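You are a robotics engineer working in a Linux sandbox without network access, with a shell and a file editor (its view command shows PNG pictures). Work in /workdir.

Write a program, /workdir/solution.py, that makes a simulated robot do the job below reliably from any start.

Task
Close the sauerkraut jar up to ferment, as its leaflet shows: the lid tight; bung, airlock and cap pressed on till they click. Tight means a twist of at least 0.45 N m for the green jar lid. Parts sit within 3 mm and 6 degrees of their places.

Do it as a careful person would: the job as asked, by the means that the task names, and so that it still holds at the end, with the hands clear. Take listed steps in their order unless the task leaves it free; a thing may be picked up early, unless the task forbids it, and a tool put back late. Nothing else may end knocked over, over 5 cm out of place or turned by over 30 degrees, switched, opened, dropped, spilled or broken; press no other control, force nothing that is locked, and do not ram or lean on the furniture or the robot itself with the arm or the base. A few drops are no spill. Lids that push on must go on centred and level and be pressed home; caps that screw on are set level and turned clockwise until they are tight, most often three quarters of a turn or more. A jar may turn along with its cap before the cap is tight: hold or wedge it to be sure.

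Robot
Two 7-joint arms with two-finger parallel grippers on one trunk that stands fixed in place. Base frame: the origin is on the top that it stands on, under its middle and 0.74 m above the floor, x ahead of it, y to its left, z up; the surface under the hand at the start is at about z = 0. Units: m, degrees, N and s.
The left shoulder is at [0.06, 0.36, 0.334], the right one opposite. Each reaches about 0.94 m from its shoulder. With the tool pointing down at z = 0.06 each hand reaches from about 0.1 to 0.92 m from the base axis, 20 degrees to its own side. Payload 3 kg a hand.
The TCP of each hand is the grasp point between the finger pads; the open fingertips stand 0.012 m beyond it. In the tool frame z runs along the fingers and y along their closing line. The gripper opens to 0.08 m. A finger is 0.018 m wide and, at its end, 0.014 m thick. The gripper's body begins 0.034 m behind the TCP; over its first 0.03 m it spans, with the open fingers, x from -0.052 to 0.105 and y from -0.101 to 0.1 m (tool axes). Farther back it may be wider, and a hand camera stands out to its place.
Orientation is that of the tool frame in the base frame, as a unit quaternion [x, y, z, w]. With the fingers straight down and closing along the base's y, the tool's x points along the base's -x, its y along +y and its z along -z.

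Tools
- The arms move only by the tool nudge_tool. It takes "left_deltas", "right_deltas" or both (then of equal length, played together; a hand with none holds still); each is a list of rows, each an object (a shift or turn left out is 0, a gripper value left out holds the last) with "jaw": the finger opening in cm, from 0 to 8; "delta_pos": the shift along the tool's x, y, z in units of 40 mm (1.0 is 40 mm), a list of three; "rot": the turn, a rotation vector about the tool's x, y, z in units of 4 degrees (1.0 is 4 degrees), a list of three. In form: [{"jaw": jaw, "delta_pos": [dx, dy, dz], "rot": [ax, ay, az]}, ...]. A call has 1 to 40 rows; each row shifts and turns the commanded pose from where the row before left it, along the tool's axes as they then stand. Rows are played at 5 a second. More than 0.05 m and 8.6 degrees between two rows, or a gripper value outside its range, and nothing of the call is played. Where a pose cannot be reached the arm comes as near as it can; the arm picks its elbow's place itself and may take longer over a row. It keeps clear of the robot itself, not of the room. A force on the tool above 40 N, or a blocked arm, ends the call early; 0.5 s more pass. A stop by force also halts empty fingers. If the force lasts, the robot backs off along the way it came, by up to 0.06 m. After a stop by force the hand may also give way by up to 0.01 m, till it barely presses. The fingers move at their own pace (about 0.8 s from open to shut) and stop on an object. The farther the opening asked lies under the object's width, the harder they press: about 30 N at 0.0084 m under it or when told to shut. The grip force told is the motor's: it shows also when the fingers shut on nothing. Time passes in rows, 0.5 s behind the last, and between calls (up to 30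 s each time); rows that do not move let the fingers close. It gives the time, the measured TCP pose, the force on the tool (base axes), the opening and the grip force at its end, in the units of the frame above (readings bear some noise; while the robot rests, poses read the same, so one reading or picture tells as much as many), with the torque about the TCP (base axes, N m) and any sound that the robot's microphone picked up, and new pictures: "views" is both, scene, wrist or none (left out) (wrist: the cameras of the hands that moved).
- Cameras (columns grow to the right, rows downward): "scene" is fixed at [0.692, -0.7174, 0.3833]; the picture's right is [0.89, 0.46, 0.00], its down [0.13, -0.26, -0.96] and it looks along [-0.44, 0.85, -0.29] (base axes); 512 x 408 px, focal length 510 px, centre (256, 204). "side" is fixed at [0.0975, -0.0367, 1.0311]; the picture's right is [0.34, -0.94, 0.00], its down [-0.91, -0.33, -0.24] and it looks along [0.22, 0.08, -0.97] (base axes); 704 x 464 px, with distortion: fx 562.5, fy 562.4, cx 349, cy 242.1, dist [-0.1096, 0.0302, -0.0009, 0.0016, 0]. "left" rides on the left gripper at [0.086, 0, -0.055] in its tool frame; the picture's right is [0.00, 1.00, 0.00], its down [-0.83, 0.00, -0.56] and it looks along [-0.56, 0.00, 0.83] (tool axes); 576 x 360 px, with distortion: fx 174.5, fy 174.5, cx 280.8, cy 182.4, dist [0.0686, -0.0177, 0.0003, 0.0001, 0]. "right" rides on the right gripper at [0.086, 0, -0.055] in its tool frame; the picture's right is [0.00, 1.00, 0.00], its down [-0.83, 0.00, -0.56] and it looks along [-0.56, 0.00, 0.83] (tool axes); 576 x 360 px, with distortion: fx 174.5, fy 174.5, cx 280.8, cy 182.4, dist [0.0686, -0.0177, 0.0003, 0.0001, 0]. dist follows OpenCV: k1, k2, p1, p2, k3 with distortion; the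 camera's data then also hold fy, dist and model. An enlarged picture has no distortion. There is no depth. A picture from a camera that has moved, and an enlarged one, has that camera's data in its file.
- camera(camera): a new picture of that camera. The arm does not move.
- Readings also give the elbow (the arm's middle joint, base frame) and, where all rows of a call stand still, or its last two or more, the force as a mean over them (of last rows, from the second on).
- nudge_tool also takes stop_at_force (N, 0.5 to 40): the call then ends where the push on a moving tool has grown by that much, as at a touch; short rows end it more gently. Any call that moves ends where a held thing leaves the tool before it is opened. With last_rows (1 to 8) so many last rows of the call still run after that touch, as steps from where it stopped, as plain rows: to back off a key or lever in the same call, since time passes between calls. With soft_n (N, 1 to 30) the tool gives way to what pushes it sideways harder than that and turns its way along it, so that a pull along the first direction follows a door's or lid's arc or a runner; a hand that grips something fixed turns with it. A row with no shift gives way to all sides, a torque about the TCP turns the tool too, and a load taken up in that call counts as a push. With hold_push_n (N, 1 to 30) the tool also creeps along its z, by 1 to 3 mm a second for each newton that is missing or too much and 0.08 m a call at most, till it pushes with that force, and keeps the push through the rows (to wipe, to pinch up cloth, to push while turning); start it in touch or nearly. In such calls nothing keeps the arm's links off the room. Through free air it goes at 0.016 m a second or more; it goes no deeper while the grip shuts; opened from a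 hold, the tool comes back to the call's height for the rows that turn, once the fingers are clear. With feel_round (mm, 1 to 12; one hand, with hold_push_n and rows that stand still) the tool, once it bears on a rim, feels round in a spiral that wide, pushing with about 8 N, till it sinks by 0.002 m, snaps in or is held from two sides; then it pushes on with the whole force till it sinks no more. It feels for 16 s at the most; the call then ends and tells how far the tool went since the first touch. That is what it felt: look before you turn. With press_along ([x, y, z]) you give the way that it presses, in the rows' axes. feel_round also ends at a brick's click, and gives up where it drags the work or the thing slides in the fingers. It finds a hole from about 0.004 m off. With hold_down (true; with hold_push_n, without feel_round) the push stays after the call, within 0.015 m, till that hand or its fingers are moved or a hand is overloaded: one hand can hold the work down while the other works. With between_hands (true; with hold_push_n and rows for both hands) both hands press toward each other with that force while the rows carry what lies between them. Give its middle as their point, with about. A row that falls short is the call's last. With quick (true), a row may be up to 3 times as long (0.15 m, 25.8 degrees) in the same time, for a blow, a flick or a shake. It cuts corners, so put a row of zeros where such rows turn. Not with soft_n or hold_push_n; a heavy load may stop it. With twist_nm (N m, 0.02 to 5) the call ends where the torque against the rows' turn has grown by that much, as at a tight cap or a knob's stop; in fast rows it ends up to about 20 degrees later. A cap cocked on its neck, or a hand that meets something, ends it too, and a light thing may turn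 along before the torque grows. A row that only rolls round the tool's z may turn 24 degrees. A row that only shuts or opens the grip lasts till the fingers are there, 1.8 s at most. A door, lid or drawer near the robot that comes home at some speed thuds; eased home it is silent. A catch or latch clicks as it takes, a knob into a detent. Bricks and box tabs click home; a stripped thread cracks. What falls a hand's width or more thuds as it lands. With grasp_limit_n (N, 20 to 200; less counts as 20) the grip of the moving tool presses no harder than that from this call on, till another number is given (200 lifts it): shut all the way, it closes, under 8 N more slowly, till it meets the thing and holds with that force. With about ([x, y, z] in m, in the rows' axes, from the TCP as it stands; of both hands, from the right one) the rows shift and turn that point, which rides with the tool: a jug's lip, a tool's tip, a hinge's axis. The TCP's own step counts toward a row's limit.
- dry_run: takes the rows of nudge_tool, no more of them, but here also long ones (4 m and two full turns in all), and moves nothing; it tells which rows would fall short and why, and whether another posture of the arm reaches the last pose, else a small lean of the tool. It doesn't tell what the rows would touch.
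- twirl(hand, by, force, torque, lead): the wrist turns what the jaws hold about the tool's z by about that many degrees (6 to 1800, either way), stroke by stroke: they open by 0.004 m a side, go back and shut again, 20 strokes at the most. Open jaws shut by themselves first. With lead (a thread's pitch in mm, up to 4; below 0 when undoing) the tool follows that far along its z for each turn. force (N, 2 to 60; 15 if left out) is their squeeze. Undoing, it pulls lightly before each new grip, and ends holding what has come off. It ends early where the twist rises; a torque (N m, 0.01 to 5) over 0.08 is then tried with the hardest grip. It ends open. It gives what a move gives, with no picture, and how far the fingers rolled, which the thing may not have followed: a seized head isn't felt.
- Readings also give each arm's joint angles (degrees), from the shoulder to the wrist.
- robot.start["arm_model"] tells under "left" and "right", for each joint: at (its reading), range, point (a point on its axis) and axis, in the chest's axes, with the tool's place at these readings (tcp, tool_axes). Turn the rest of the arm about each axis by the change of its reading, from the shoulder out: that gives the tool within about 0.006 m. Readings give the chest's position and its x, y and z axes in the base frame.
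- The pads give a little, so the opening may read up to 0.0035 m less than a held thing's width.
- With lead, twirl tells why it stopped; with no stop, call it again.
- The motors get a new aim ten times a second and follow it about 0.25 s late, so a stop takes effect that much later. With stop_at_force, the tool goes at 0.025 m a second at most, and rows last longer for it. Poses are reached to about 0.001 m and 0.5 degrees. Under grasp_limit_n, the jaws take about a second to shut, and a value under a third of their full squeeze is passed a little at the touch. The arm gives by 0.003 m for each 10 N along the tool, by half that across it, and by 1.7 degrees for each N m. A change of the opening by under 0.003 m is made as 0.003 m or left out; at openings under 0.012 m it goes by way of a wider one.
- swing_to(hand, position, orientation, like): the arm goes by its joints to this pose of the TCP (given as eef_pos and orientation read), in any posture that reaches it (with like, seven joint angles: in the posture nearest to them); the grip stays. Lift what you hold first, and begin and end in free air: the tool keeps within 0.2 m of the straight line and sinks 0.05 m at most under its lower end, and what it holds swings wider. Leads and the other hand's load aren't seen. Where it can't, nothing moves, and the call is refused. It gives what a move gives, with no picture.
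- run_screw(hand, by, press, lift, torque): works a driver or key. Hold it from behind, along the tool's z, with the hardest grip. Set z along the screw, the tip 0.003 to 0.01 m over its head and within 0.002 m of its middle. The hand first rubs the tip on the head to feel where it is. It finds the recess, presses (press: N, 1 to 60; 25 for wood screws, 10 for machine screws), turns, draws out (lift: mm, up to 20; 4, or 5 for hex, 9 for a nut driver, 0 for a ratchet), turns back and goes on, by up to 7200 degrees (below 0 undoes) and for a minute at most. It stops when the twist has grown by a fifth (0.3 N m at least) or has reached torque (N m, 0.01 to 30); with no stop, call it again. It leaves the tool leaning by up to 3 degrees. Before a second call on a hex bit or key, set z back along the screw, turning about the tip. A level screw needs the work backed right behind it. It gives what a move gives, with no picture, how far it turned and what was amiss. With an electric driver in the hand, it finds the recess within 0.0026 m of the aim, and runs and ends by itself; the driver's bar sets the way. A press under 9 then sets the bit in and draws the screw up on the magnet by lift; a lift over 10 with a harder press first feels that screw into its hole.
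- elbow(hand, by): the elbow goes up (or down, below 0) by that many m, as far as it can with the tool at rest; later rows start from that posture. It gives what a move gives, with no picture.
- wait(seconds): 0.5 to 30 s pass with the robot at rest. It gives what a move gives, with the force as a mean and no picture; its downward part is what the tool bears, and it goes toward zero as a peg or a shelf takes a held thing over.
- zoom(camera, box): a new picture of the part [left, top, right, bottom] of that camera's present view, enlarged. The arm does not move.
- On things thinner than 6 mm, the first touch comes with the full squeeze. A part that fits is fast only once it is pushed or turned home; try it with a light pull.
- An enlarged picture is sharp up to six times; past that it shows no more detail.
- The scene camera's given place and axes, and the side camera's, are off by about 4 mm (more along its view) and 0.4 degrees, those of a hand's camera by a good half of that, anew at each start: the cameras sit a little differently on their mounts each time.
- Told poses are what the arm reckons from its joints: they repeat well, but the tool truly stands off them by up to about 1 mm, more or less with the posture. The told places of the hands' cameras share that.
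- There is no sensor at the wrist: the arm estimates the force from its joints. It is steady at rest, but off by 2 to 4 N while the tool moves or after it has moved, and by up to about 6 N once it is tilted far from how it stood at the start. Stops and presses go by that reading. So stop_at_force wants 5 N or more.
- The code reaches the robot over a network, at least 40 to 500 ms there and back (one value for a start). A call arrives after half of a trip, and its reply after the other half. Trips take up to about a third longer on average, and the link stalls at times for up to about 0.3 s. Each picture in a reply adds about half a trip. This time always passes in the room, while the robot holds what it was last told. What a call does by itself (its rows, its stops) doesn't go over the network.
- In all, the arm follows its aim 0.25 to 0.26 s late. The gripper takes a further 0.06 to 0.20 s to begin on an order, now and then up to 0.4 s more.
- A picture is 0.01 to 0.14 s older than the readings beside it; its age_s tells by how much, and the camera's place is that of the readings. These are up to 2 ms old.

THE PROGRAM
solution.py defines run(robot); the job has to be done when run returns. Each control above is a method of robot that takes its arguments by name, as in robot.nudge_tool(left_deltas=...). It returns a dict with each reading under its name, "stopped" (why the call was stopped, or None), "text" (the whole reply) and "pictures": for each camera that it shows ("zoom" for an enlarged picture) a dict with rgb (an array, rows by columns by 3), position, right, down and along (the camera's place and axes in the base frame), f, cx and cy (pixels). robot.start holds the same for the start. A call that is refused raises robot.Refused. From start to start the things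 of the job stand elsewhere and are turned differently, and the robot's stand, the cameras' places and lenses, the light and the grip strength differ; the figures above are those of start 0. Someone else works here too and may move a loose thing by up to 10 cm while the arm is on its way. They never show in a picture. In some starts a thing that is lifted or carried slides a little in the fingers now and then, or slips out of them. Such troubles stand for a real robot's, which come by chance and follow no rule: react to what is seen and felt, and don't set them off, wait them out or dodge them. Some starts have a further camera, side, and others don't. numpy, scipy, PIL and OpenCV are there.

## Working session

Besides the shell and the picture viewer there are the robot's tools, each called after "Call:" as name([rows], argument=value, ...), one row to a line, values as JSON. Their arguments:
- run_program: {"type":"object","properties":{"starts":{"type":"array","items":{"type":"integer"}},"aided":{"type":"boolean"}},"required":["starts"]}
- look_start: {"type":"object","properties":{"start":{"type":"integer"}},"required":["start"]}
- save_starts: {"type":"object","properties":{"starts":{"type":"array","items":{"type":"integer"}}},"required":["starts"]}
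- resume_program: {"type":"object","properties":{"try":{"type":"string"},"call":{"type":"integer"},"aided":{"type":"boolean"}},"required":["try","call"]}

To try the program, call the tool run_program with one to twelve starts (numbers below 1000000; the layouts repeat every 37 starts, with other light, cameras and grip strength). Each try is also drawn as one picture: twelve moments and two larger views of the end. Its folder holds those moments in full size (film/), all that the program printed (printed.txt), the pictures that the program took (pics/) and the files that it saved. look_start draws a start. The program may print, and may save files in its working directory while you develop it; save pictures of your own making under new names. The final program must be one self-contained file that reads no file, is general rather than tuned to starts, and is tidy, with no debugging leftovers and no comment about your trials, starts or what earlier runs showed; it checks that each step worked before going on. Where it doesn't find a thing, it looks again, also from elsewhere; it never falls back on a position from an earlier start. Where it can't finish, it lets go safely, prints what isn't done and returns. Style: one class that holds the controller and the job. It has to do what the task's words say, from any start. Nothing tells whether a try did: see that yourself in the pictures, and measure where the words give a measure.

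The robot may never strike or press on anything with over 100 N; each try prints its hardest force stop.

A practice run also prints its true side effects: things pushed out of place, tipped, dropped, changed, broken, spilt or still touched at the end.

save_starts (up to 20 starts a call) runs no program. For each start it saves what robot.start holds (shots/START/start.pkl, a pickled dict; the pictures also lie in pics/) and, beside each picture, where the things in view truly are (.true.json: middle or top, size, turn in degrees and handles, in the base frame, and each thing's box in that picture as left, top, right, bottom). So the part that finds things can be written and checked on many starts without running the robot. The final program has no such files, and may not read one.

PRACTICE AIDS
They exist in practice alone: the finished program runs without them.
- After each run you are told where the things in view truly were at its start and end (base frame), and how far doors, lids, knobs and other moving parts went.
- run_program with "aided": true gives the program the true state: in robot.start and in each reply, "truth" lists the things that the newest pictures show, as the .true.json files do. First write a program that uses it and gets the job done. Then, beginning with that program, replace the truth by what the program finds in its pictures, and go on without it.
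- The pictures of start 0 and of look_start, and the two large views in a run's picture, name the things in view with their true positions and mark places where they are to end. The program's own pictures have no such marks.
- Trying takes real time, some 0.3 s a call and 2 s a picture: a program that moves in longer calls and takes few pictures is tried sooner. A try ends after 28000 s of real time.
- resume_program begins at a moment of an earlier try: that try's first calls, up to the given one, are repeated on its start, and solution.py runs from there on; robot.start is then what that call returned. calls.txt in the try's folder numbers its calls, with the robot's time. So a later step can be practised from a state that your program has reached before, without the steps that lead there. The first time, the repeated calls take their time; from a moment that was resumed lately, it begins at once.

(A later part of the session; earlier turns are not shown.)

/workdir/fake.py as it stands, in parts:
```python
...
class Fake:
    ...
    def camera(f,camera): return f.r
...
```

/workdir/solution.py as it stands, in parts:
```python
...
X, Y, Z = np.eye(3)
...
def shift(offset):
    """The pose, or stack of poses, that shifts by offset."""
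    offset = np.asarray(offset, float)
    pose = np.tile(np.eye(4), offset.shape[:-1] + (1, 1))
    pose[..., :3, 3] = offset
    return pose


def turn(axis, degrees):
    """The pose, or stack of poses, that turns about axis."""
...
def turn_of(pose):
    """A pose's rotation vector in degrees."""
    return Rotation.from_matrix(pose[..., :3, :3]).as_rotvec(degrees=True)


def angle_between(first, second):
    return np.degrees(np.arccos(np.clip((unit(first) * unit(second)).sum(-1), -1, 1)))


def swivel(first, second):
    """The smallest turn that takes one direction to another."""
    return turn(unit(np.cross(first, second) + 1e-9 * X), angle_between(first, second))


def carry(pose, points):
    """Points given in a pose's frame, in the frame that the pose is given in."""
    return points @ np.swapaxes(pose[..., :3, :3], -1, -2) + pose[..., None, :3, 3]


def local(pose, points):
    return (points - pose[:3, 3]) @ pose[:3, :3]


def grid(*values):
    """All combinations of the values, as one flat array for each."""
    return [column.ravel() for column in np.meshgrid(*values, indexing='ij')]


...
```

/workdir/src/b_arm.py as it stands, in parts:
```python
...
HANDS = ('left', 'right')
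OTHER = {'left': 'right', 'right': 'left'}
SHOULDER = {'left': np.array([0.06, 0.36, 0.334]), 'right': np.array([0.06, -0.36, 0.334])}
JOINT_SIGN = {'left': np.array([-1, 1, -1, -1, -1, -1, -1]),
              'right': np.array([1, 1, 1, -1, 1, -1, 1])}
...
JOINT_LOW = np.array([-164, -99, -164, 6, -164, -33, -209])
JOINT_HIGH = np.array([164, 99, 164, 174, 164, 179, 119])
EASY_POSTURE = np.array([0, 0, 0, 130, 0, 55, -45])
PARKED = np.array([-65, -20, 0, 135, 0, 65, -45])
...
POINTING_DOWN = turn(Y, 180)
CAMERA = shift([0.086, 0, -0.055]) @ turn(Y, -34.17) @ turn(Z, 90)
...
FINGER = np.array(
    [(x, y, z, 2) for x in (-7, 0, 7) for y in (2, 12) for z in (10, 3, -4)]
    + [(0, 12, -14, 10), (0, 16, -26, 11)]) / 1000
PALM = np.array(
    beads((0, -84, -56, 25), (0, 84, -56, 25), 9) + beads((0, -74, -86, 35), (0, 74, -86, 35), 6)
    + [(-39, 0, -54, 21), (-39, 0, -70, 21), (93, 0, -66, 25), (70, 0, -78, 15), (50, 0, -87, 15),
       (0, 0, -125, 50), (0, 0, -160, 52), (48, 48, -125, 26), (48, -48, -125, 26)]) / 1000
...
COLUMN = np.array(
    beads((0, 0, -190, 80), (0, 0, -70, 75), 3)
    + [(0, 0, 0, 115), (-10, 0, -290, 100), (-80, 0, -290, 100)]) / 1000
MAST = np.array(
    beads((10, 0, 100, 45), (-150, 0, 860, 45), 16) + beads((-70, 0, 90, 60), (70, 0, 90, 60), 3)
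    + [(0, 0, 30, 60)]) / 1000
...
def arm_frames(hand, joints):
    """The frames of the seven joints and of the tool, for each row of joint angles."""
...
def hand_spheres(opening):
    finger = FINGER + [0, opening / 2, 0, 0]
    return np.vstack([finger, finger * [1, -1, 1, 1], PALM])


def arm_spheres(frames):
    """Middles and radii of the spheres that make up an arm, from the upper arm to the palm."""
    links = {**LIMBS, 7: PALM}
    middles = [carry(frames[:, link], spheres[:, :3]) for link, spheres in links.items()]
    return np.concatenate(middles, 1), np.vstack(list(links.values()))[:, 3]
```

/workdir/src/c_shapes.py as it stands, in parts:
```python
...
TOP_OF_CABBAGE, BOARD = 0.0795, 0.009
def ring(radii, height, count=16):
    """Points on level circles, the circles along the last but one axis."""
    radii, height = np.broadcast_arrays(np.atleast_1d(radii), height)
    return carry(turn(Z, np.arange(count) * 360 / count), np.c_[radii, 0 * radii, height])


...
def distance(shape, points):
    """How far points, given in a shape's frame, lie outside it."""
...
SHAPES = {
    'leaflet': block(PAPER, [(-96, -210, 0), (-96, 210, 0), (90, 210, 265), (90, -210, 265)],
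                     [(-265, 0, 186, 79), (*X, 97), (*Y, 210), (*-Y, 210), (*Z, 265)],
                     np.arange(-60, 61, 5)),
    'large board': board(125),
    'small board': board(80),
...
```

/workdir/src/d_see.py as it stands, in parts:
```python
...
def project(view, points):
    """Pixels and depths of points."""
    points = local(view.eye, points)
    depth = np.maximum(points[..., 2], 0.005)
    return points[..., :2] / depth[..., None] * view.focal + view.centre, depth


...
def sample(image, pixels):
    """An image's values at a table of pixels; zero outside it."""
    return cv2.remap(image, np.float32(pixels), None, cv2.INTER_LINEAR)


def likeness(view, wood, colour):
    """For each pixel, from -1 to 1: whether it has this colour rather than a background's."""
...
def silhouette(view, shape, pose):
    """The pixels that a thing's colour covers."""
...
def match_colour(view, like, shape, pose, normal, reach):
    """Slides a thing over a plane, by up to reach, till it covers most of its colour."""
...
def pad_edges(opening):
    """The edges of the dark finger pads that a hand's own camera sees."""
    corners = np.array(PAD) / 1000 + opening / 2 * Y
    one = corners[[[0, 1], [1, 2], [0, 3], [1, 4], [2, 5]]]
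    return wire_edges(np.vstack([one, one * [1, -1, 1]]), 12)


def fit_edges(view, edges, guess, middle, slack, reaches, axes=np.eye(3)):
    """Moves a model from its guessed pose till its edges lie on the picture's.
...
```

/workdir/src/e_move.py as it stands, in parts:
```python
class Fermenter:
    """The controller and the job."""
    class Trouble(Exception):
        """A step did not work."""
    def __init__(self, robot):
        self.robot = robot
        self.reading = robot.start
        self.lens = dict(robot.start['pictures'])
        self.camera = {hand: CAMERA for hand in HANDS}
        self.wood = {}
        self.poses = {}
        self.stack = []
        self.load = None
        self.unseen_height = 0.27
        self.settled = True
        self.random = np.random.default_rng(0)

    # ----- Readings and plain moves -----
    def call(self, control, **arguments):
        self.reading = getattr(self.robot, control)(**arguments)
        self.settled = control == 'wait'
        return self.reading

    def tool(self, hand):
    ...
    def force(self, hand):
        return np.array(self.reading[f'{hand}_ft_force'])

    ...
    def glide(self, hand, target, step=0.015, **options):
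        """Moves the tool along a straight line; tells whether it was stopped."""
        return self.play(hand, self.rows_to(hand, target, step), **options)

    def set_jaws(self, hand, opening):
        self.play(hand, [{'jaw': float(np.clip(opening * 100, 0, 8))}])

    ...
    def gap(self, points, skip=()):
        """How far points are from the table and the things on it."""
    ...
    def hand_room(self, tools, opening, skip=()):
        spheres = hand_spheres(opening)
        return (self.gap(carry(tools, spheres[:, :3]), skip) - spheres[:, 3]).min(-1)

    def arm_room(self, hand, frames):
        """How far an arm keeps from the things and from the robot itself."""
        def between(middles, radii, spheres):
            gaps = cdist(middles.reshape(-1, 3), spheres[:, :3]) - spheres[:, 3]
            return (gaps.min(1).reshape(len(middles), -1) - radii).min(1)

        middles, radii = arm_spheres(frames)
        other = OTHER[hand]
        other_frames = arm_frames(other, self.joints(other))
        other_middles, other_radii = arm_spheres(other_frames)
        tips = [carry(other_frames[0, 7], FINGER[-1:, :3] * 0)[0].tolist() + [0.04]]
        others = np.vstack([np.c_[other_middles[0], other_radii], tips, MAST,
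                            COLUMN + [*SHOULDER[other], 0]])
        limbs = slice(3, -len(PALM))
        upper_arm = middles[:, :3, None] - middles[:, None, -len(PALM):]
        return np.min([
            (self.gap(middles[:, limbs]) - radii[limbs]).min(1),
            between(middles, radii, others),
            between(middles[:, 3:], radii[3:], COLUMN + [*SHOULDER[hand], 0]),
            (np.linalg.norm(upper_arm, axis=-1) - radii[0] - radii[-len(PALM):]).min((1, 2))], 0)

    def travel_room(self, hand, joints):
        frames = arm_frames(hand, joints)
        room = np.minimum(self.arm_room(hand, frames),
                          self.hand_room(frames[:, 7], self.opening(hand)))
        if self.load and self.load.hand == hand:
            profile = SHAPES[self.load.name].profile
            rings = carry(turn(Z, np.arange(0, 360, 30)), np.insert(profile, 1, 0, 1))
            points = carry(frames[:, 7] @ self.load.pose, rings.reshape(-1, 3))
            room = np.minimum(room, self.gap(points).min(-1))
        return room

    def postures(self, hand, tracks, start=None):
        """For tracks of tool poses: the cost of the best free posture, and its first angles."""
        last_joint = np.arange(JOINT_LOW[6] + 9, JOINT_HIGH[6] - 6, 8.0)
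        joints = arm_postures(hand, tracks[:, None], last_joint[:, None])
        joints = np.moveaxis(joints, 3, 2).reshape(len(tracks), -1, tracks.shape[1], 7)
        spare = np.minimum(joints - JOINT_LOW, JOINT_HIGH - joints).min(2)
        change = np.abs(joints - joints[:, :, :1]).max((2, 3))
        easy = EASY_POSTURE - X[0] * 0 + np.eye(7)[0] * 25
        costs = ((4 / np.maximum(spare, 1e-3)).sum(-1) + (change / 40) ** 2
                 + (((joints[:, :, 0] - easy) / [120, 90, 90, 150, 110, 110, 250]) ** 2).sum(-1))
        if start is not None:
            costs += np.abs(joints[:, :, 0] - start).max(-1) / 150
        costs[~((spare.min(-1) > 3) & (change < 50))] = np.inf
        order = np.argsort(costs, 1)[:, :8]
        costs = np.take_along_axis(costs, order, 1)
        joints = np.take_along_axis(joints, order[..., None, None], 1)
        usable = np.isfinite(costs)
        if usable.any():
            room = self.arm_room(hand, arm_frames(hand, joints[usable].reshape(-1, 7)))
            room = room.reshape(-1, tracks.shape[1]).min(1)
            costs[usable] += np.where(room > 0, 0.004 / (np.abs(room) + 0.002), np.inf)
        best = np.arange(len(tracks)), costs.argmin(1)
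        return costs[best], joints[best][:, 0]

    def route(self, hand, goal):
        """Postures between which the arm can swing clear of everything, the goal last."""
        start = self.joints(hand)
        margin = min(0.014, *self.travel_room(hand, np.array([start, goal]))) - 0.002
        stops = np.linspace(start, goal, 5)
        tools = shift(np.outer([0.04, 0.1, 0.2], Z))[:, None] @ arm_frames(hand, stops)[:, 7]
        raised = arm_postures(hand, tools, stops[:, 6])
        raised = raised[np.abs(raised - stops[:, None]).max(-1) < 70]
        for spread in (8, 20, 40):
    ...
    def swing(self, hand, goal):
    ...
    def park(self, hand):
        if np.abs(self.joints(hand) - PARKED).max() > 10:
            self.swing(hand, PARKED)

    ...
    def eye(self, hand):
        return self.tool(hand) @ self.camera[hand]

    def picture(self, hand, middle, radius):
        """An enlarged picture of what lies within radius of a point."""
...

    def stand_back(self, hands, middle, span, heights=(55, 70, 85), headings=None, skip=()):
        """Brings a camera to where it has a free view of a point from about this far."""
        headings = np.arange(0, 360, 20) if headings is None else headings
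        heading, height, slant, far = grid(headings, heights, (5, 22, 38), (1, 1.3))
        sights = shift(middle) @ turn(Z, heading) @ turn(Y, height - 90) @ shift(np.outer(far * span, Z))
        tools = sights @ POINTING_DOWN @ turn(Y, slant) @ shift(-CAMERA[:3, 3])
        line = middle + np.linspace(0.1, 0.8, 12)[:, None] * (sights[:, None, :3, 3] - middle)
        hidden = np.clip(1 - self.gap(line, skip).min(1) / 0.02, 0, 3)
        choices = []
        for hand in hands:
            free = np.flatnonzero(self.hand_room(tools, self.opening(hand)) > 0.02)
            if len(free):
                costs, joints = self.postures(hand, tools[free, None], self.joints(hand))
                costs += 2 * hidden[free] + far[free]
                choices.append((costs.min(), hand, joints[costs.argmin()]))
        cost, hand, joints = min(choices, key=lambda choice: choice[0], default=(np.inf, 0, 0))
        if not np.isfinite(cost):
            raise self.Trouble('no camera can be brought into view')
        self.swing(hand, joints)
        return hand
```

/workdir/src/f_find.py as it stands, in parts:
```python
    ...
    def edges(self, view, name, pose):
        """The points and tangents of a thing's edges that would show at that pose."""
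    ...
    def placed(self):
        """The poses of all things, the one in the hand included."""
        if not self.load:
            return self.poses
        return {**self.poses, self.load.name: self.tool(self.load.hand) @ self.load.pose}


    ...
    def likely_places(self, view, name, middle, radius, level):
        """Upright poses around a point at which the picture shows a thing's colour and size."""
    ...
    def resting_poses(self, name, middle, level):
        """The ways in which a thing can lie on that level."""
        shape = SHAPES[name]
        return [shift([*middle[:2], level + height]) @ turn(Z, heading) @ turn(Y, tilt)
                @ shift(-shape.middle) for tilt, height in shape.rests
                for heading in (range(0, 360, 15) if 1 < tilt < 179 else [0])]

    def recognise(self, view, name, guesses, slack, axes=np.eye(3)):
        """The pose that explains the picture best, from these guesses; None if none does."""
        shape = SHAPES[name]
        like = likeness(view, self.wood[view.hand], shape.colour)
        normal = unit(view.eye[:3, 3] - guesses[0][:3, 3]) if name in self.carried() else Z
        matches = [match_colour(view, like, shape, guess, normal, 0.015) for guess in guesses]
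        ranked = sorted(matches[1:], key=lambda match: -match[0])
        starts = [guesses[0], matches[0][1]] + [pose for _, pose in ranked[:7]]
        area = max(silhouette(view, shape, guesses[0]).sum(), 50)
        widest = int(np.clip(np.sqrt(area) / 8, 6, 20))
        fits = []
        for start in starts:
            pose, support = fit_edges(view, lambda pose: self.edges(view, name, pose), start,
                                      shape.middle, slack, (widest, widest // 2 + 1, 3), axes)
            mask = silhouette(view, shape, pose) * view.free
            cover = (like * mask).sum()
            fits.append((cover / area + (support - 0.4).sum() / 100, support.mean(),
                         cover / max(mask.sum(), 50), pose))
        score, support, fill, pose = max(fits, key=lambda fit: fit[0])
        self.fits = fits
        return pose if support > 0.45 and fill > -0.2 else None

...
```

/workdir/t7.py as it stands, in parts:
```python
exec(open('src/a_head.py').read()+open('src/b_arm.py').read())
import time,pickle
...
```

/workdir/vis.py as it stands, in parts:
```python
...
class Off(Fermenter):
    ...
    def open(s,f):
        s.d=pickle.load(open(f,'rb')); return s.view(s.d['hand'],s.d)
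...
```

```bash
cd /workdir; python - <<'E'
s=open('src/c_shapes.py').read()
s=s.replace("""[(-96, -210, 0), (-96, 210, 0), (90, 210, 265), (90, -210, 265)],
                     [(-265, 0, 186, 79),""","""[(-96.5, -210, 3), (-96.5, 210, 3), (55, 210, 265), (55, -210, 265)],
                     [(-262, 0, 151.5, 85),""")
s=s.rstrip()+'''


def step(host, seat, loose, holds, press_jaws=None):
    """How a part goes on, in mm.

    seat: the height of its foot over its host's foot when it is home.
    loose: how much higher it stands when the hand has set it on.
    holds: where it can be pinched, as (way off the axis, width, lowest level, highest level).
    press_jaws: for a push fit, the opening with which both fingertips stand on its top."""
    return SimpleNamespace(host=host, seat=seat / 1000, loose=loose / 1000,
                           holds=np.array(holds) / 1000, press_jaws=press_jaws and press_jaws / 1000)


STEPS = {
    'guard': step('jar', 80, 0, [(0, 12, 6, 33)]),
    'weight': step('guard', 4, 0, [(0, 26, 12, 28.5), (0, 68, 0, 11)]),
    'seal': step('jar', 111, 5, [(41.6, 8.5, 0, 12), (-41.6, 8.5, 0, 12)], 72),
    'lid': step('jar', 105, 7.5, [(0, 47.2, 22, 37)]),
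    'bung': step('lid', 24, 1, [(0, 25.8, 13, 25)], 4),
    'body': step('bung', 5, 1, [(0, 35.8, 26, 75)], 20),
    'bell': step('body', 26, 25, [(0, 21, 0, 35)]),
    'cap': step('body', 65, 1, [(0, 42, 0, 13)], 12),
}
SPINS = turn(Z, np.arange(0, 360, 15))
LOOKOUTS = [('right', 0.38, -0.15), ('left', 0.34, 0.28), ('right', 0.3, 0.05), ('right', 0.3, -0.42),
            ('left', 0.3, 0.52), ('right', 0.55, -0.38), ('left', 0.55, 0.45), ('left', 0.45, 0)]


def grips_on(name, off_axis, width, low, high):
    """Tool poses, in a part's frame, at which the pads cover enough of a hold; and their costs."""
    shape = SHAPES[name]
    level, side, tilt = grid(np.arange(low - 0.008, high + 0.008, max((high - low) / 14, 0.001)),
                             np.arange(-2, 3) * 0.003, np.arange(-165, 181, 15))
    grips = shift(np.c_[side, off_axis + 0 * side, level]) @ POINTING_DOWN @ turn(Y, tilt)
    line = carry(np.linalg.inv(grips), np.linspace([0, off_axis, low], [0, off_axis, high], 100))
    covered = (np.abs(line[..., ::2] - [0, 0.0035]) < 0.0085).all(-1).mean(1) * (high - low)
    spheres = hand_spheres(width + 0.002)
    free = (distance(shape, carry(grips, spheres[:, :3])) > spheres[:, 3]).all(1)
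    good = free & (covered > 0.007)
    costs = 0.006 / (np.maximum(covered, 0.007) - 0.004) + 80 * np.abs(side) + 0.6 * (tilt % 90 > 0)
    return grips[good], tilt[good], costs[good]


'''
open('src/c_shapes.py','w').write(s)

s=open('src/e_move.py').read()
s=s.replace('''    def arm_room(self, hand, frames):
        """How far an arm keeps from the things and from the robot itself."""''','''    def arm_room(self, hand, frames, other_joints=None):
        """How far an arm keeps from the things and from the robot itself."""''')
s=s.replace('''        other_frames = arm_frames(other, self.joints(other))
        other_middles, other_radii = arm_spheres(other_frames)
        tips = [carry(other_frames[0, 7], FINGER[-1:, :3] * 0)[0].tolist() + [0.04]]
        others = np.vstack([np.c_[other_middles[0], other_radii], tips, MAST,
                            COLUMN + [*SHOULDER[other], 0]])''','''        other_frames = arm_frames(other, self.joints(other) if other_joints is None else other_joints)
        other_middles, other_radii = arm_spheres(other_frames)
        fingers = hand_spheres(self.opening(other))[:-len(PALM)]
        others = np.vstack([np.c_[other_middles[0], other_radii], MAST, COLUMN + [*SHOULDER[other], 0],
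                            np.c_[carry(other_frames[0, 7], fingers[:, :3]), fingers[:, 3]]])''')
s=s.replace("def postures(self, hand, tracks, start=None):","def postures(self, hand, tracks, start=None, other_joints=None):")
s=s.replace("        easy = EASY_POSTURE - X[0] * 0 + np.eye(7)[0] * 25\n","")
s=s.replace("(((joints[:, :, 0] - easy) / [120, 90, 90, 150, 110, 110, 250]) ** 2).sum(-1))","(((joints[:, :, 0] - EASY_POSTURE) / EASY_RANGE) ** 2).sum(-1))")
s=s.replace("room = self.arm_room(hand, arm_frames(hand, joints[usable].reshape(-1, 7)))","room = self.arm_room(hand, arm_frames(hand, joints[usable].reshape(-1, 7)), other_joints)")
s=s.replace('''            profile = SHAPES[self.load.name].profile
            rings = carry(turn(Z, np.arange(0, 360, 30)), np.insert(profile, 1, 0, 1))
''','''            rings = ring(*SHAPES[self.load.name].profile.T)
''')
s=s.replace('''        self.settled = control == 'wait'
''','''        self.settled = control == 'wait'
        self.clicked |= 'click' in self.reading['text']
''').replace("        self.settled = True\n","        self.settled = True\n        self.clicked = False\n")
i=s.index("    def stand_back(")
s=s[:i]+'''    def stand_back(self, hand, middle, span, heights, headings, slants=(5, 22, 38), skip=()):
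        """Brings a camera to where it has a free view of a point from about this far."""
        heading, height, slant, far = grid(headings, heights, slants, (1, 1.3))
        sights = shift(middle) @ turn(Z, heading) @ turn(Y, height - 90) @ shift(np.outer(far * span, Z))
        tools = sights @ POINTING_DOWN @ turn(Y, slant) @ shift(-CAMERA[:3, 3])
        line = middle + np.linspace(0.1, 0.8, 12)[:, None] * (sights[:, None, :3, 3] - middle)
        hidden = np.clip(1 - self.gap(line, skip).min(1) / 0.02, 0, 3)
        costs = np.where(self.hand_room(tools, self.opening(hand)) > 0.02, 2 * hidden + 3 * far, np.inf)
        self.park(OTHER[hand])
        self.swing(hand, self.best_posture(hand, tools[:, None], costs)[2])

'''
s=s.replace('''    def route(self, hand, goal):''','''    def best_posture(self, hand, tracks, costs, other_joints=None):
        """The cheapest of the tracks that the arm can follow: its cost, index and first posture."""
        usable = np.flatnonzero(np.isfinite(costs))
        if len(usable):
            strains, joints = self.postures(hand, tracks[usable], self.joints(hand), other_joints)
            best = (strains + costs[usable]).argmin()
            if np.isfinite(strains[best]):
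                return strains[best] + costs[usable[best]], usable[best], joints[best]
        raise self.Trouble(f'the {hand} arm has no posture for this')

    def route(self, hand, goal):''')
open('src/e_move.py','w').write(s)
s=open('src/b_arm.py').read()
s=s.replace("EASY_POSTURE = np.array([0, 0, 0, 130, 0, 55, -45])","EASY_POSTURE = np.array([25, 0, 0, 130, 0, 55, -45])\nEASY_RANGE = np.array([120, 90, 90, 150, 110, 110, 250])")
open('src/b_arm.py','w').write(s)

s=open('src/f_find.py').read()
i=s.index("    def recognise(")
s=s[:i]+'''    def recognise(self, view, name, guesses, slack):
        """The pose that explains the picture best, from these guesses; None if none does.

        slack is in mm and degrees, along the base's axes, or the tool's for a thing in the hand."""
        shape, slack = SHAPES[name], np.array(slack) / [1000, 1000, 1000, 1, 1, 1]
        like = likeness(view, self.wood[view.hand], shape.colour)
        axes = self.tool(self.load.hand)[:3, :3] if self.load and self.load.name == name else np.eye(3)
        matches = [match_colour(view, like, shape, guess, axes[:, 2], 0.015) for guess in guesses]
        ranked = sorted(matches[3:], key=lambda match: -match[0])
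        area = max(silhouette(view, shape, guesses[0]).sum(), 50)
        widest = int(np.clip(np.sqrt(area) / 8, 6, 20))
        fits = []
        for start in [guesses[0]] + [pose for _, pose in matches[:3] + ranked[:6]]:
            pose, support = fit_edges(view, lambda pose: self.edges(view, name, pose), start,
                                      shape.middle, slack, (widest, widest // 2 + 1, 3), axes)
            mask = silhouette(view, shape, pose) * view.free
            cover = (like * mask).sum()
            fits.append((cover / area + (support - 0.4).sum() / 100, support.mean(),
                         cover / max(mask.sum(), 50), pose))
        score, support, fill, pose = max(fits, key=lambda fit: fit[0])
        self.fits = fits
        return pose if support > 0.45 and (fill > -0.2 or name in self.stack) else None

    def look_at(self, hand, name, guesses, slack):
        shape = SHAPES[name]
        view = self.picture(hand, carry(guesses[0], shape.middle[None])[0], shape.reach + 0.012)
        return self.recognise(view, name, guesses, slack)

    def calibrate(self, hand):
        """Finds where the camera truly sits by its view of the fingers."""
        tool, (points, tangents) = self.tool(hand), pad_edges(self.opening(hand))
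        pose, support = fit_edges(
            self.picture(hand, tool[:3, 3], 0.058),
            lambda pose: (carry(pose, points), tangents @ pose[:3, :3].T), tool, np.zeros(3),
            [0.005] * 3 + [0.01] * 3, (24, 12, 6, 3))
        if support.mean() < 0.65:
            raise self.Trouble(f'the {hand} camera does not show the fingers')
        self.camera[hand] = shift(-local(tool, pose[:3, 3])) @ self.camera[hand]

    def overview(self, hand, spot):
        """A wide picture from high over a spot."""
        self.stand_back(hand, spot, 0.5, (80,), (-20, 0, 20), (5,))
        if hand not in self.wood:
            self.calibrate(hand)
        view = self.picture(hand, spot + 0.06 * X, 0.36)
        if hand not in self.wood:
            table = np.transpose(grid(np.arange(0.14, 0.5, 0.01), np.arange(-0.5, 0.6, 0.01), [0]))
            pixels = project(view, table)[0][None]
            self.wood[hand] = np.median(sample(view.rgb, pixels)[sample(view.free, pixels) > 0.99], 0)
        return view

    def search(self, view, name, spot, level=0):
        """Tries the likely places of a thing in a wide picture; gives its pose or None."""
        radius = 0.42 if name == 'leaflet' else 0.3
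        if name == 'stand':
            if 'small board' not in self.poses:
                return None
            spot, radius, level = self.poses['small board'][:3, 3], 0.075, BOARD
        loose = name in STEPS and name not in self.stack
        for place in self.likely_places(view, name, spot, radius, level):
            guesses = self.resting_poses(name, place[:3, 3], level + BOARD / 2) if loose else [place]
            slack = (8, 8, 5, 10, 10, 10) if loose else (20, 20, 1, 0.2, 0.2, 5)
            pose = self.look_at(view.hand, name, guesses, slack)
            if pose is not None:
                return pose
        return None

    def survey(self):
        """Looks from one lookout after another till every thing is found."""
        for hand, *spot in LOOKOUTS:
            spot = np.array([*spot, 0])
            try:
                view = self.overview(hand, spot)
            except self.Trouble:
                continue
            for name in SHAPES:
                if name not in self.poses:
                    pose = self.search(view, name, spot)
                    if pose is not None:
                        self.poses[name] = pose
            if len(self.poses) == len(SHAPES):
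                break
        missing = [name for name in ('leaflet', 'jar', *STEPS) if name not in self.poses]
        if missing:
            raise self.Trouble('not found: ' + ', '.join(missing))
        self.stack, self.unseen_height = ['jar'], 0

    def find_again(self, name, level=0):
        """Looks for a thing that is not where it was, first from over its last place."""
        last = self.poses[name][:3, 3] * [1, 1, 0]
        spots = sorted((np.array([*spot, 0]) for _, *spot in LOOKOUTS),
                       key=lambda spot: np.linalg.norm(spot - last))
        known = self.poses.pop(name)
        for spot in [last] + spots:
            try:
                view = self.overview(self.load.hand if self.load else self.nearest_hands(spot)[0], spot)
            except self.Trouble:
                continue
            pose = self.search(view, name, spot, level)
            if pose is not None:
                self.poses[name] = known
                return self.note(name, pose)
        self.poses[name] = known
        raise self.Trouble(f'the {name} is nowhere to be seen')

    def note(self, name, pose):
        """Takes a thing's new pose; the jar and all that is on it shift together."""
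        if name in self.stack:
            middle = SHAPES[name].middle[None]
            move = shift((carry(pose, middle) - carry(self.poses[name], middle))[0])
            self.poses.update({other: move @ self.poses[other] for other in self.stack})
        self.poses[name] = pose

    def nearest_hands(self, point):
        return sorted(HANDS, key=lambda hand: np.linalg.norm(point - SHOULDER[hand]))

    def inspect(self, name):
        """Takes a close, slanting look at a loose part, along its axis if it lies."""
        shape = SHAPES[name]
        for attempt in range(3):
            pose = self.poses[name]
            middle = carry(pose, shape.middle[None])[0]
            headings = np.arange(0, 360, 20)
            if abs(pose[2, 2]) < 0.7:
                headings = np.degrees(np.arctan2(pose[1, 2], pose[0, 2])) + np.add.outer(
                    [0, 180], [-40, -20, 0, 20, 40]).ravel()
            hand = self.nearest_hands(middle)[0]
            self.stand_back(hand, middle, 0.17 + shape.radius, (50, 62), headings, skip=(name,))
            level = carry(pose, ring(*shape.profile.T))[..., 2].min()
            pose = self.look_at(hand, name, [pose] + self.resting_poses(name, middle, level),
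                                (6, 6, 6, 12, 12, 12))
            if pose is not None:
                return self.note(name, pose)
            self.find_again(name)
        raise self.Trouble(f'the {name} cannot be made out')

'''
s=s.replace('''        return [shift([*middle[:2], level + height]) @ turn(Z, heading) @ turn(Y, tilt)
                @ shift(-shape.middle) for tilt, height in shape.rests
''','''        rests = sorted(shape.rests, key=lambda rest: 1 < rest[0] < 179)
        return [shift([*middle[:2], level + height]) @ turn(Z, heading) @ turn(Y, tilt)
                @ shift(-shape.middle) for tilt, height in rests
''')
open('src/f_find.py','w').write(s)
E
cat > src/g_job.py <<'E'
    # ----- Taking a part -----

    def seat(self, name, above=0):
        step = STEPS[name]
        return self.poses[step.host] @ shift(Z * (step.seat + above))

    def clear_height(self, name):
        """How far over its seat a part just clears the jar and all that is on it."""
        top = max(self.poses[other][2, 3] + SHAPES[other].height for other in self.stack)
        return top + 0.004 - self.seat(name)[2, 3]

    def ways_to_hold(self, name, pose, grips, opening):
        """The tool poses of grips all round a part's axis, and what their lack of room costs."""
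        heading = np.degrees(np.arctan2(pose[1, 2], pose[0, 2]))
        frame = shift(pose[:3, 3]) @ turn(Z, heading) @ turn(Y, angle_between(pose[:3, 2], Z))
        tools = frame @ SPINS @ grips[:, None]
        spheres = hand_spheres(opening)
        room = (tools[..., 2, :3] @ spheres[:, :3].T + tools[..., 2, 3:] - spheres[:, 3]).min(-1)
        free = (room > 0) & (tools[..., 2, 2] < 0.1)
        room[~free] = -1
        room[free] = self.hand_room(tools[free], opening, (name,))
        return tools, np.where(room > 0.0003, 0.002 / (np.abs(room) + 0.001), np.inf)

    def choose_grip(self, hand, name, goal, rise):
        """The best grip with which a hand can take a part and bring it down to a goal."""
        pose, options, choices = self.poses[name], [], []
        for hold in STEPS[name].holds:
            grips, tilts, costs = grips_on(name, *hold)
            width = hold[1]
            puts, put_costs = self.ways_to_hold(name, goal, grips, width + 0.005)
            for play, extra in ((0.012, 0), (0.005, 0.7)):
                opening = min(width + play, 0.08)
                takes, take_costs = self.ways_to_hold(name, pose, grips, opening)
                totals = costs + extra + take_costs.min(1) + put_costs.min(1) / 3
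                for tilt in np.unique(tilts[np.isfinite(totals)]):
                    best = np.where(tilts == tilt, totals, np.inf).argmin()
                    options.append(SimpleNamespace(
                        rank=totals[best], cost=costs[best] + extra, width=width, opening=opening,
                        takes=takes[best], take_costs=take_costs[best], puts=puts[best],
                        put_costs=put_costs[best] / 3))
        for grip in sorted(options, key=lambda option: option.rank):
            try:
                cost, spin, grip.joints = self.best_posture(
                    hand, shift([Z * 0.07, Z * 0]) @ grip.takes[:, None], grip.take_costs, PARKED)
                cost += self.best_posture(
                    hand, shift([Z * rise, Z * 0]) @ grip.puts[:, None], grip.put_costs, PARKED)[0]
            except self.Trouble:
                continue
            grip.hand, grip.pose = hand, np.linalg.inv(pose) @ grip.takes[spin]
            choices.append((cost + grip.cost, grip))
            if len(choices) == 6:
                break
        return min(choices, key=lambda choice: choice[0], default=(0, None))[1]

    def take(self, name, grip):
        hand = grip.hand
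        self.park(OTHER[hand])
        self.swing(hand, grip.joints)
        pose = self.look_at(hand, name, [self.poses[name]], (3, 3, 2, 3, 3, 3))
        if pose is None:
            raise self.Trouble(f'the {name} is not where it was')
        self.note(name, pose)
        tool = pose @ grip.pose
        if self.hand_room(tool, grip.opening, (name,)) < -0.002:
            raise self.Trouble(f'there is no room for the fingers at the {name}')
        self.set_jaws(hand, grip.opening)
        for height in (0.035, 0):
            if self.glide(hand, shift(Z * height) @ tool, 0.004, stop_at_force=7):
                break
        if np.linalg.norm(self.tool(hand)[:3, 3] - tool[:3, 3]) > 0.003:
            raise self.Trouble(f'the fingers met something on their way to the {name}')
        self.set_jaws(hand, 0)
        if not -0.005 < self.opening(hand) - grip.width < 0.003:
            self.set_jaws(hand, grip.opening)
            raise self.Trouble(f'the fingers did not close on the {name}')
        held = np.linalg.inv(grip.pose)
        self.load = SimpleNamespace(hand=hand, name=name, pose=held, width=self.opening(hand))
        del self.poses[name]
        self.glide(hand, shift(Z * 0.07) @ self.tool(hand))

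    def pick(self, name):
        self.inspect(name)
        for hand in self.nearest_hands(self.poses[name][:3, 3]):
            grip = self.choose_grip(hand, name, self.seat(name, STEPS[name].loose),
                                    self.clear_height(name) + 0.025 - STEPS[name].loose)
            if grip:
                return self.take(name, grip)
        raise self.Trouble(f'the {name} cannot be gripped as it lies')

    # ----- Putting it on -----

    def holding(self, goal):
        """The tool pose, turned as little as can be, that puts the load's axis on a goal's."""
        held = self.tool(self.load.hand) @ self.load.pose
        turned_to = swivel(held[:3, 2], goal[:3, 2]) @ shift(-held[:3, 3]) @ self.tool(self.load.hand)
        return shift(goal[:3, 3]) @ turned_to

    def height_over_seat(self, name):
        return local(self.seat(name), self.placed()[name][:3, 3])[2]

    def carry_over(self, goal, rise):
        """Brings the load to that far above a goal, in a posture from which it can go down."""
        hand, name = self.load.hand, self.load.name
        tools, costs = self.ways_to_hold(name, shift(Z * 0.004) @ goal,
                                         np.linalg.inv(self.load.pose)[None], self.load.width + 0.005)
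        tracks = shift([Z * (rise - 0.004), Z * -0.004]) @ tools[0, :, None]
        self.swing(hand, self.best_posture(hand, tracks, costs[0])[2])

    def check_load(self):
        """Measures how the part sits between the fingers."""
        hand, name = self.load.hand, self.load.name
        pose = self.look_at(hand, name, [self.placed()[name]], (4, 1, 4, 2, 8, 2))
        if pose is None:
            raise self.Trouble(f'the {name} does not sit right in the fingers')
        self.load.pose = np.linalg.inv(self.tool(hand)) @ pose

    def check_host(self, hand, name):
        """Measures the thing that a part goes on; looks for the jar if it has been moved."""
        host = STEPS[name].host
        lean = 2 if host == 'body' else 0.3
        pose = self.look_at(hand, host, [self.poses[host]], (5, 5, 1.5, lean, lean, lean))
        if pose is None:
            mark = [other for other in self.stack if SHAPES[other].radius > 0.03][-1]
            self.find_again(mark, self.poses[mark][2, 3])
            raise self.Trouble('the jar is not where it was')
        self.note(host, pose)

    def set_on(self, name):
        """Lines the load up over its seat and lowers it till it rests."""
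        hand, step, clear = self.load.hand, STEPS[name], self.clear_height(name)
        self.carry_over(self.seat(name, step.loose), clear + 0.025 - step.loose)
        self.check_load()
        self.check_host(hand, name)
        for _ in range(2):
            if self.glide(hand, self.holding(self.seat(name, clear)), 0.004, stop_at_force=7):
                raise self.Trouble(f'the {name} met something over the jar')
        lowest = step.loose if name == 'bell' else step.loose - 0.005
        self.glide(hand, self.holding(self.seat(name, lowest)), 0.0015, stop_at_force=6)
        self.mark('set on %.1f' % (1000 * self.height_over_seat(name)))

    def let_go(self):
        hand, name = self.load.hand, self.load.name
        self.poses[name], width = self.placed()[name], self.load.width
        self.load = None
        self.set_jaws(hand, width + 0.007)
        self.glide(hand, shift(Z * 0.06) @ self.tool(hand))

    def press(self, hand, name):
        """Presses a part home with both fingertips; tells how high it then stands over its seat."""
        step, top = STEPS[name], self.seat(name, SHAPES[name].height + 0.012)
        tools = shift(top[:3, 3]) @ SPINS @ POINTING_DOWN
        tracks = shift([Z * 0.05, Z * 0]) @ tools[:, None]
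        _, spin, joints = self.best_posture(hand, tracks, np.zeros(len(tracks)))
        self.swing(hand, joints)
        self.set_jaws(hand, step.press_jaws)
        self.glide(hand, tools[spin], 0.003, stop_at_force=6)
        for push in (12, 20, 27):
            self.play(hand, [{}] * 8, hold_push_n=push)
            self.mark('press %d: %.1f' % (push, 1000 * (self.tool(hand)[2, 3] - top[2, 3])))
        self.glide(hand, shift(Z * 0.05) @ self.tool(hand))

    # ----- The lid -----

    def roll(self, hand, degrees, pace, **options):
        """Turns the tool about its z; tells whether it was stopped, and how far it went."""
        before, count = self.tool(hand), int(abs(degrees) / pace) + 1
        stopped = self.play(hand, [{'rot': [0, 0, degrees / count / 4]}] * count, **options)
        went = turn_of(np.linalg.inv(before @ turn(Z, degrees / 2)) @ self.tool(hand))[2]
        return stopped, went + degrees / 2

    def roll_left(self, hand):
        """How far the wrist can still turn counter-clockwise and clockwise."""
        ends = (np.array([JOINT_LOW[6] + 12, JOINT_HIGH[6] - 12]) - self.joints(hand)[6])
        return np.sort(ends * JOINT_SIGN[hand][6])

    def regrip(self, hand, degrees):
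        self.set_jaws(hand, 0.065)
        self.play(hand, [{'delta_pos': [0, 0, -0.2]}])
        self.roll(hand, degrees, 20)
        self.play(hand, [{'delta_pos': [0, 0, 0.1]}] * 2)
        self.set_jaws(hand, 0)

    def screw(self, hand):
        turned = 0
        while turned < 900:
            back, ahead = self.roll_left(hand)
            stopped, went = self.roll(hand, min(ahead, 170), 6, hold_push_n=14, twist_nm=0.3)
            turned += went
            self.mark('screw %d %.1f' % (turned, 1000 * self.height_over_seat('lid')))
            if stopped:
                break
            self.regrip(hand, max(self.roll_left(hand)[0], -170))

    def add(self, name):
        self.pick(name)
        hand = self.load.hand
        self.set_on(name)
        if name == 'lid':
            self.screw(hand)
        self.let_go()
        self.poses[name] = self.seat(name)
        self.stack.append(name)
        if STEPS[name].press_jaws:
            self.press(hand, name)
        self.set_jaws(hand, 0.08)

    def run(self):
        self.survey()
        for name in STEPS:
            self.add(name)


def run(robot):
    Fermenter(robot).run()
E
cat > dev/log.py <<'E'


# ---------------- development wrapper ----------------
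import pickle,time,sys,traceback
NAMES={'jar':'sauerkraut jar','guard':'cabbage guard','weight':'stoneware weight','seal':'jar seal','lid':'green jar lid','bung':'rubber bung','body':'airlock body','bell':'airlock bell','cap':'airlock cap','large board':'jar parts board','small board':'airlock board','leaflet':'fermenting jar leaflet'}
np.set_printoptions(precision=1,suppress=True,linewidth=200)
class Proxy:
    def __init__(p,robot): p.r=robot; p.n=0; p.start=robot.start; p.Refused=robot.Refused; p.truth={}; p.note(robot.start)
    def note(p,r):
        for t in r.get('truth') or []: p.truth[t['name']]=t
    def __getattr__(p,k):
        def f(**a):
            p.n+=1; r=getattr(p.r,k)(**a); p.note(r); return r
        return f
STATE=('camera','wood','poses','stack','load','unseen_height')
class Dev(Fermenter):
    def __init__(s,robot):
        Fermenter.__init__(s,Proxy(robot)); s.nv=0; s.f=open('log.txt','w')
    def log(s,*a): print('[%d %.0f]'%(s.robot.n,s.reading['clock']),*a,file=s.f,flush=True)
    def mark(s,t): s.log('*',t)
    def state(s): return pickle.loads(pickle.dumps({k:getattr(s,k) for k in STATE}))
    def snap(s,tag):
        pickle.dump(dict(s.state(),reading={k:v for k,v in s.reading.items() if k!='pictures'},lens={h:{k:v for k,v in s.lens[h].items()} for h in HANDS}),open('s%03d_%s.pkl'%(s.robot.n,tag),'wb'))
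    def call(s,control,**a):
        r=Fermenter.call(s,control,**a)
        h=a.get('hand') or ('left' if 'left_deltas' in a else 'right')
        extra=[l for l in r['text'].split('\n') if any(w in l.lower() for w in('sound','heard','short','click','thud'))]
        if r['stopped'] or extra or 'hold_push_n' in a: s.log('  ',control,h,{k:v for k,v in a.items() if 'deltas' not in k and k not in('position','orientation','like')},r['stopped'],extra,'F',s.force(h),'T',r[h+'_torque'],'at',s.tool(h)[:3,3]*1000)
        return r
    def view(s,hand,shot):
        v=Fermenter.view(s,hand,shot); v.n=s.nv
        v.d=dict(shot,hand=hand,tool=s.tool(hand),opening=s.opening(hand),joints={h:s.joints(h) for h in HANDS},truth=dict(s.robot.truth),state=s.state())
        pickle.dump(v.d,open('v%03d.pkl'%s.nv,'wb')); s.nv+=1
        return v
    def recognise(s,view,name,guesses,slack):
        t0=time.process_time(); p=Fermenter.recognise(s,view,name,guesses,slack)
        by=sys._getframe(2).f_code.co_name
        view.d.update(name=name,guesses=guesses,slack=slack,result=p,by=by); pickle.dump(view.d,open('v%03d.pkl'%view.n,'wb'))
        b=max(s.fits,key=lambda f:f[0]); c=carry(b[3],SHAPES[name].middle[None])[0]; t=s.robot.truth.get(NAMES.get(name))
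        if SHAPES[name].table is None: c=b[3][:3,3]; t=t and dict(t,centre=[*t['centre'][:2],0])
        s.log('v%d'%view.n,by,name,'OK' if p is not None else 'NO','sc %.2f sup %.2f fill %.2f'%b[:3],'at',c*1000,'tilt %.1f'%angle_between(b[3][:3,2],Z),*(('err',(c-t['centre'])*1000,t['tilt']) if t else ()),'%.1fs'%(time.process_time()-t0))
        return p
    def take(s,name,grip):
        s.snap('take_'+name); s.log('take',name,grip.hand,'tcp',grip.pose[:3,3]*1000,'tilt %d'%round(np.degrees(np.arctan2(-grip.pose[2,0],-grip.pose[2,2]))),'open',grip.opening,grip.joints)
        Fermenter.take(s,name,grip); s.log('held',s.opening(grip.hand),s.reading[grip.hand+'_grip_force'])
    def check_load(s):
        old=s.load.pose; Fermenter.check_load(s); m=SHAPES[s.load.name].middle[None]
        s.log('  in hand moved',(carry(s.load.pose,m)-carry(old,m))[0]*1000,turn_of(swivel(old[:3,2],s.load.pose[:3,2])))
    def add(s,name):
        s.snap('add_'+name); s.log('=== add',name); Fermenter.add(s,name)
def run(robot):
    s=Dev(robot)
    try: MAIN(s)
    except Exception as e:
        s.log(traceback.format_exc()); s.snap('fail'); print('FAILED',repr(e))
def MAIN(s): s.run()
E
cat > mk.sh <<'E'
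#!/bin/bash
# mk.sh [extra dev files]: builds solution.py
cd /workdir; cat src/[a-z]_*.py "$@" > solution.py; python -c "import ast;ast.parse(open('solution.py').read())"
E
chmod +x mk.sh; ./mk.sh dev/log.py; python -c "
exec(open('/workdir/solution.py').read())
for n,s in STEPS.items():
    for h in s.holds:
        g,t,c=grips_on(n,*h); print(n,len(g),np.unique(t))
"
```

```text
guard 576 [-105  -90  -75  -60  -45  -30  -15    0   15   30   45   60   75   90  105]
weight 421 [-105  -90  -75  -60  -45  -30  -15    0   15   30   45   60   75   90  105]
weight 1323 [-165 -150 -135 -120 -105  -90  -75  -60  -45  -30  -15    0   15   30   45   60   75   90  105  120  135  150  165  180]
seal 168 [-165 -150 -135 -120  -60  -45  -30  -15    0   15   30   45   60  120  135  150  165  180]
seal 168 [-165 -150 -135 -120  -60  -45  -30  -15    0   15   30   45   60  120  135  150  165  180]
lid 253 [-75 -60 -45 -30 -15   0  15  30  45  60]
bung 1596 [-165 -150 -135 -120 -105  -90  -75  -60  -45  -30  -15    0   15   30   45   60   75   90  105  120  135  150  165  180]
body 1115 [-165 -150 -135 -120 -105  -90  -75  -60  -45  -30  -15    0   15   30   45   60   75   90  105  120  135  150  165  180]
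bell 1638 [-165 -150 -135 -120 -105  -90  -75  -60  -45  -30  -15    0   15   30   45   60   75   90  105  120  135  150  165  180]
cap 1774 [-165 -150 -135 -120 -105  -90  -75  -60  -45  -30  -15    0   15   30   45   60   75   90  105  120  135  150  165  180]
```

Call:
run_program(starts=[15,3], aided=true)

```text
start 15: the program ran to its end; ended at 92 s after 64 calls; force stops 0; side effects: none; picture: runs/015_start15/film.png
truly, at the start (base frame, m): sauerkraut jar middle [0.347, 0.014, 0.059], turned 92.0 degrees; cabbage guard middle [0.255, 0.278, 0.027], turned 151.0 degrees; stoneware weight middle [0.305, 0.163, 0.024], turned -90.0 degrees; jar seal middle [0.46, 0.302, 0.015], turned 85.0 degrees; airlock bell middle [0.306, -0.098, 0.018], turned -109.0 degrees; green jar lid middle [0.43, 0.165, 0.028], turned -90.0 degrees; rubber bung middle [0.375, -0.195, 0.022], turned 24.0 degrees; airlock body middle [0.427, -0.078, 0.018], turned -151.0 degrees; airlock cap middle [0.291, -0.218, 0.016], turned -12.0 degrees; fermenting jar leaflet middle [0.625, 0.052, 0.133], turned -90.0 degrees; airlock board middle [0.363, -0.213, 0.017], turned -77.0 degrees; jar parts board middle [0.37, 0.225, 0.005], turned -90.0 degrees
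truly, at the end (base frame, m): sauerkraut jar middle [0.347, 0.014, 0.059], turned 92.0 degrees; cabbage guard middle [0.255, 0.278, 0.027], turned 151.0 degrees; stoneware weight middle [0.305, 0.163, 0.024], turned -90.0 degrees; jar seal middle [0.46, 0.302, 0.015], turned 85.0 degrees; airlock bell middle [0.306, -0.098, 0.018], turned -109.0 degrees; green jar lid middle [0.43, 0.165, 0.028], turned -90.0 degrees; rubber bung middle [0.375, -0.195, 0.022], turned 24.0 degrees; airlock body middle [0.427, -0.078, 0.018], turned -151.0 degrees; airlock cap middle [0.291, -0.218, 0.016], turned -12.0 degrees; jar parts board middle [0.37, 0.225, 0.005], turned -90.0 degrees; fermenting jar leaflet middle [0.625, 0.052, 0.133], turned -90.0 degrees
FAILED Trouble('the guard is not where it was')

start 3: the program ran to its end; ended at 66 s after 72 calls; force stops 0; side effects: none; picture: runs/015_start3/film.png
truly, at the start (base frame, m): sauerkraut jar middle [0.411, -0.015, 0.059], turned 161.0 degrees; cabbage guard middle [0.384, 0.36, 0.025], turned 83.0 degrees; stoneware weight middle [0.234, 0.184, 0.022], turned 102.0 degrees; jar seal middle [0.515, 0.379, 0.011], turned -23.0 degrees; airlock bell middle [0.316, -0.283, 0.018], turned -165.0 degrees; green jar lid middle [0.438, 0.176, 0.028], turned -4.0 degrees; rubber bung middle [0.292, -0.215, 0.022], turned 138.0 degrees; airlock body middle [0.292, -0.086, 0.021], turned 132.0 degrees; airlock cap middle [0.401, -0.129, 0.016], turned 103.0 degrees; fermenting jar leaflet middle [0.622, -0.087, 0.133], turned -95.0 degrees; jar parts board middle [0.368, 0.225, 0.005], turned -90.0 degrees; airlock board middle [0.355, -0.19, 0.017], turned -90.0 degrees
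truly, at the end (base frame, m): sauerkraut jar middle [0.411, -0.015, 0.059], turned 161.0 degrees; cabbage guard middle [0.384, 0.36, 0.025], turned 83.0 degrees; stoneware weight middle [0.234, 0.184, 0.022], turned 102.0 degrees; jar seal middle [0.515, 0.379, 0.011], turned -23.0 degrees; airlock bell middle [0.316, -0.283, 0.018], turned -165.0 degrees; green jar lid middle [0.438, 0.176, 0.028], turned -4.0 degrees; rubber bung middle [0.292, -0.215, 0.022], turned 138.0 degrees; airlock body middle [0.292, -0.086, 0.021], turned 132.0 degrees; airlock cap middle [0.401, -0.129, 0.016], turned 103.0 degrees; fermenting jar leaflet middle [0.622, -0.087, 0.133], turned -95.0 degrees
FAILED Trouble('not found: jar')
```

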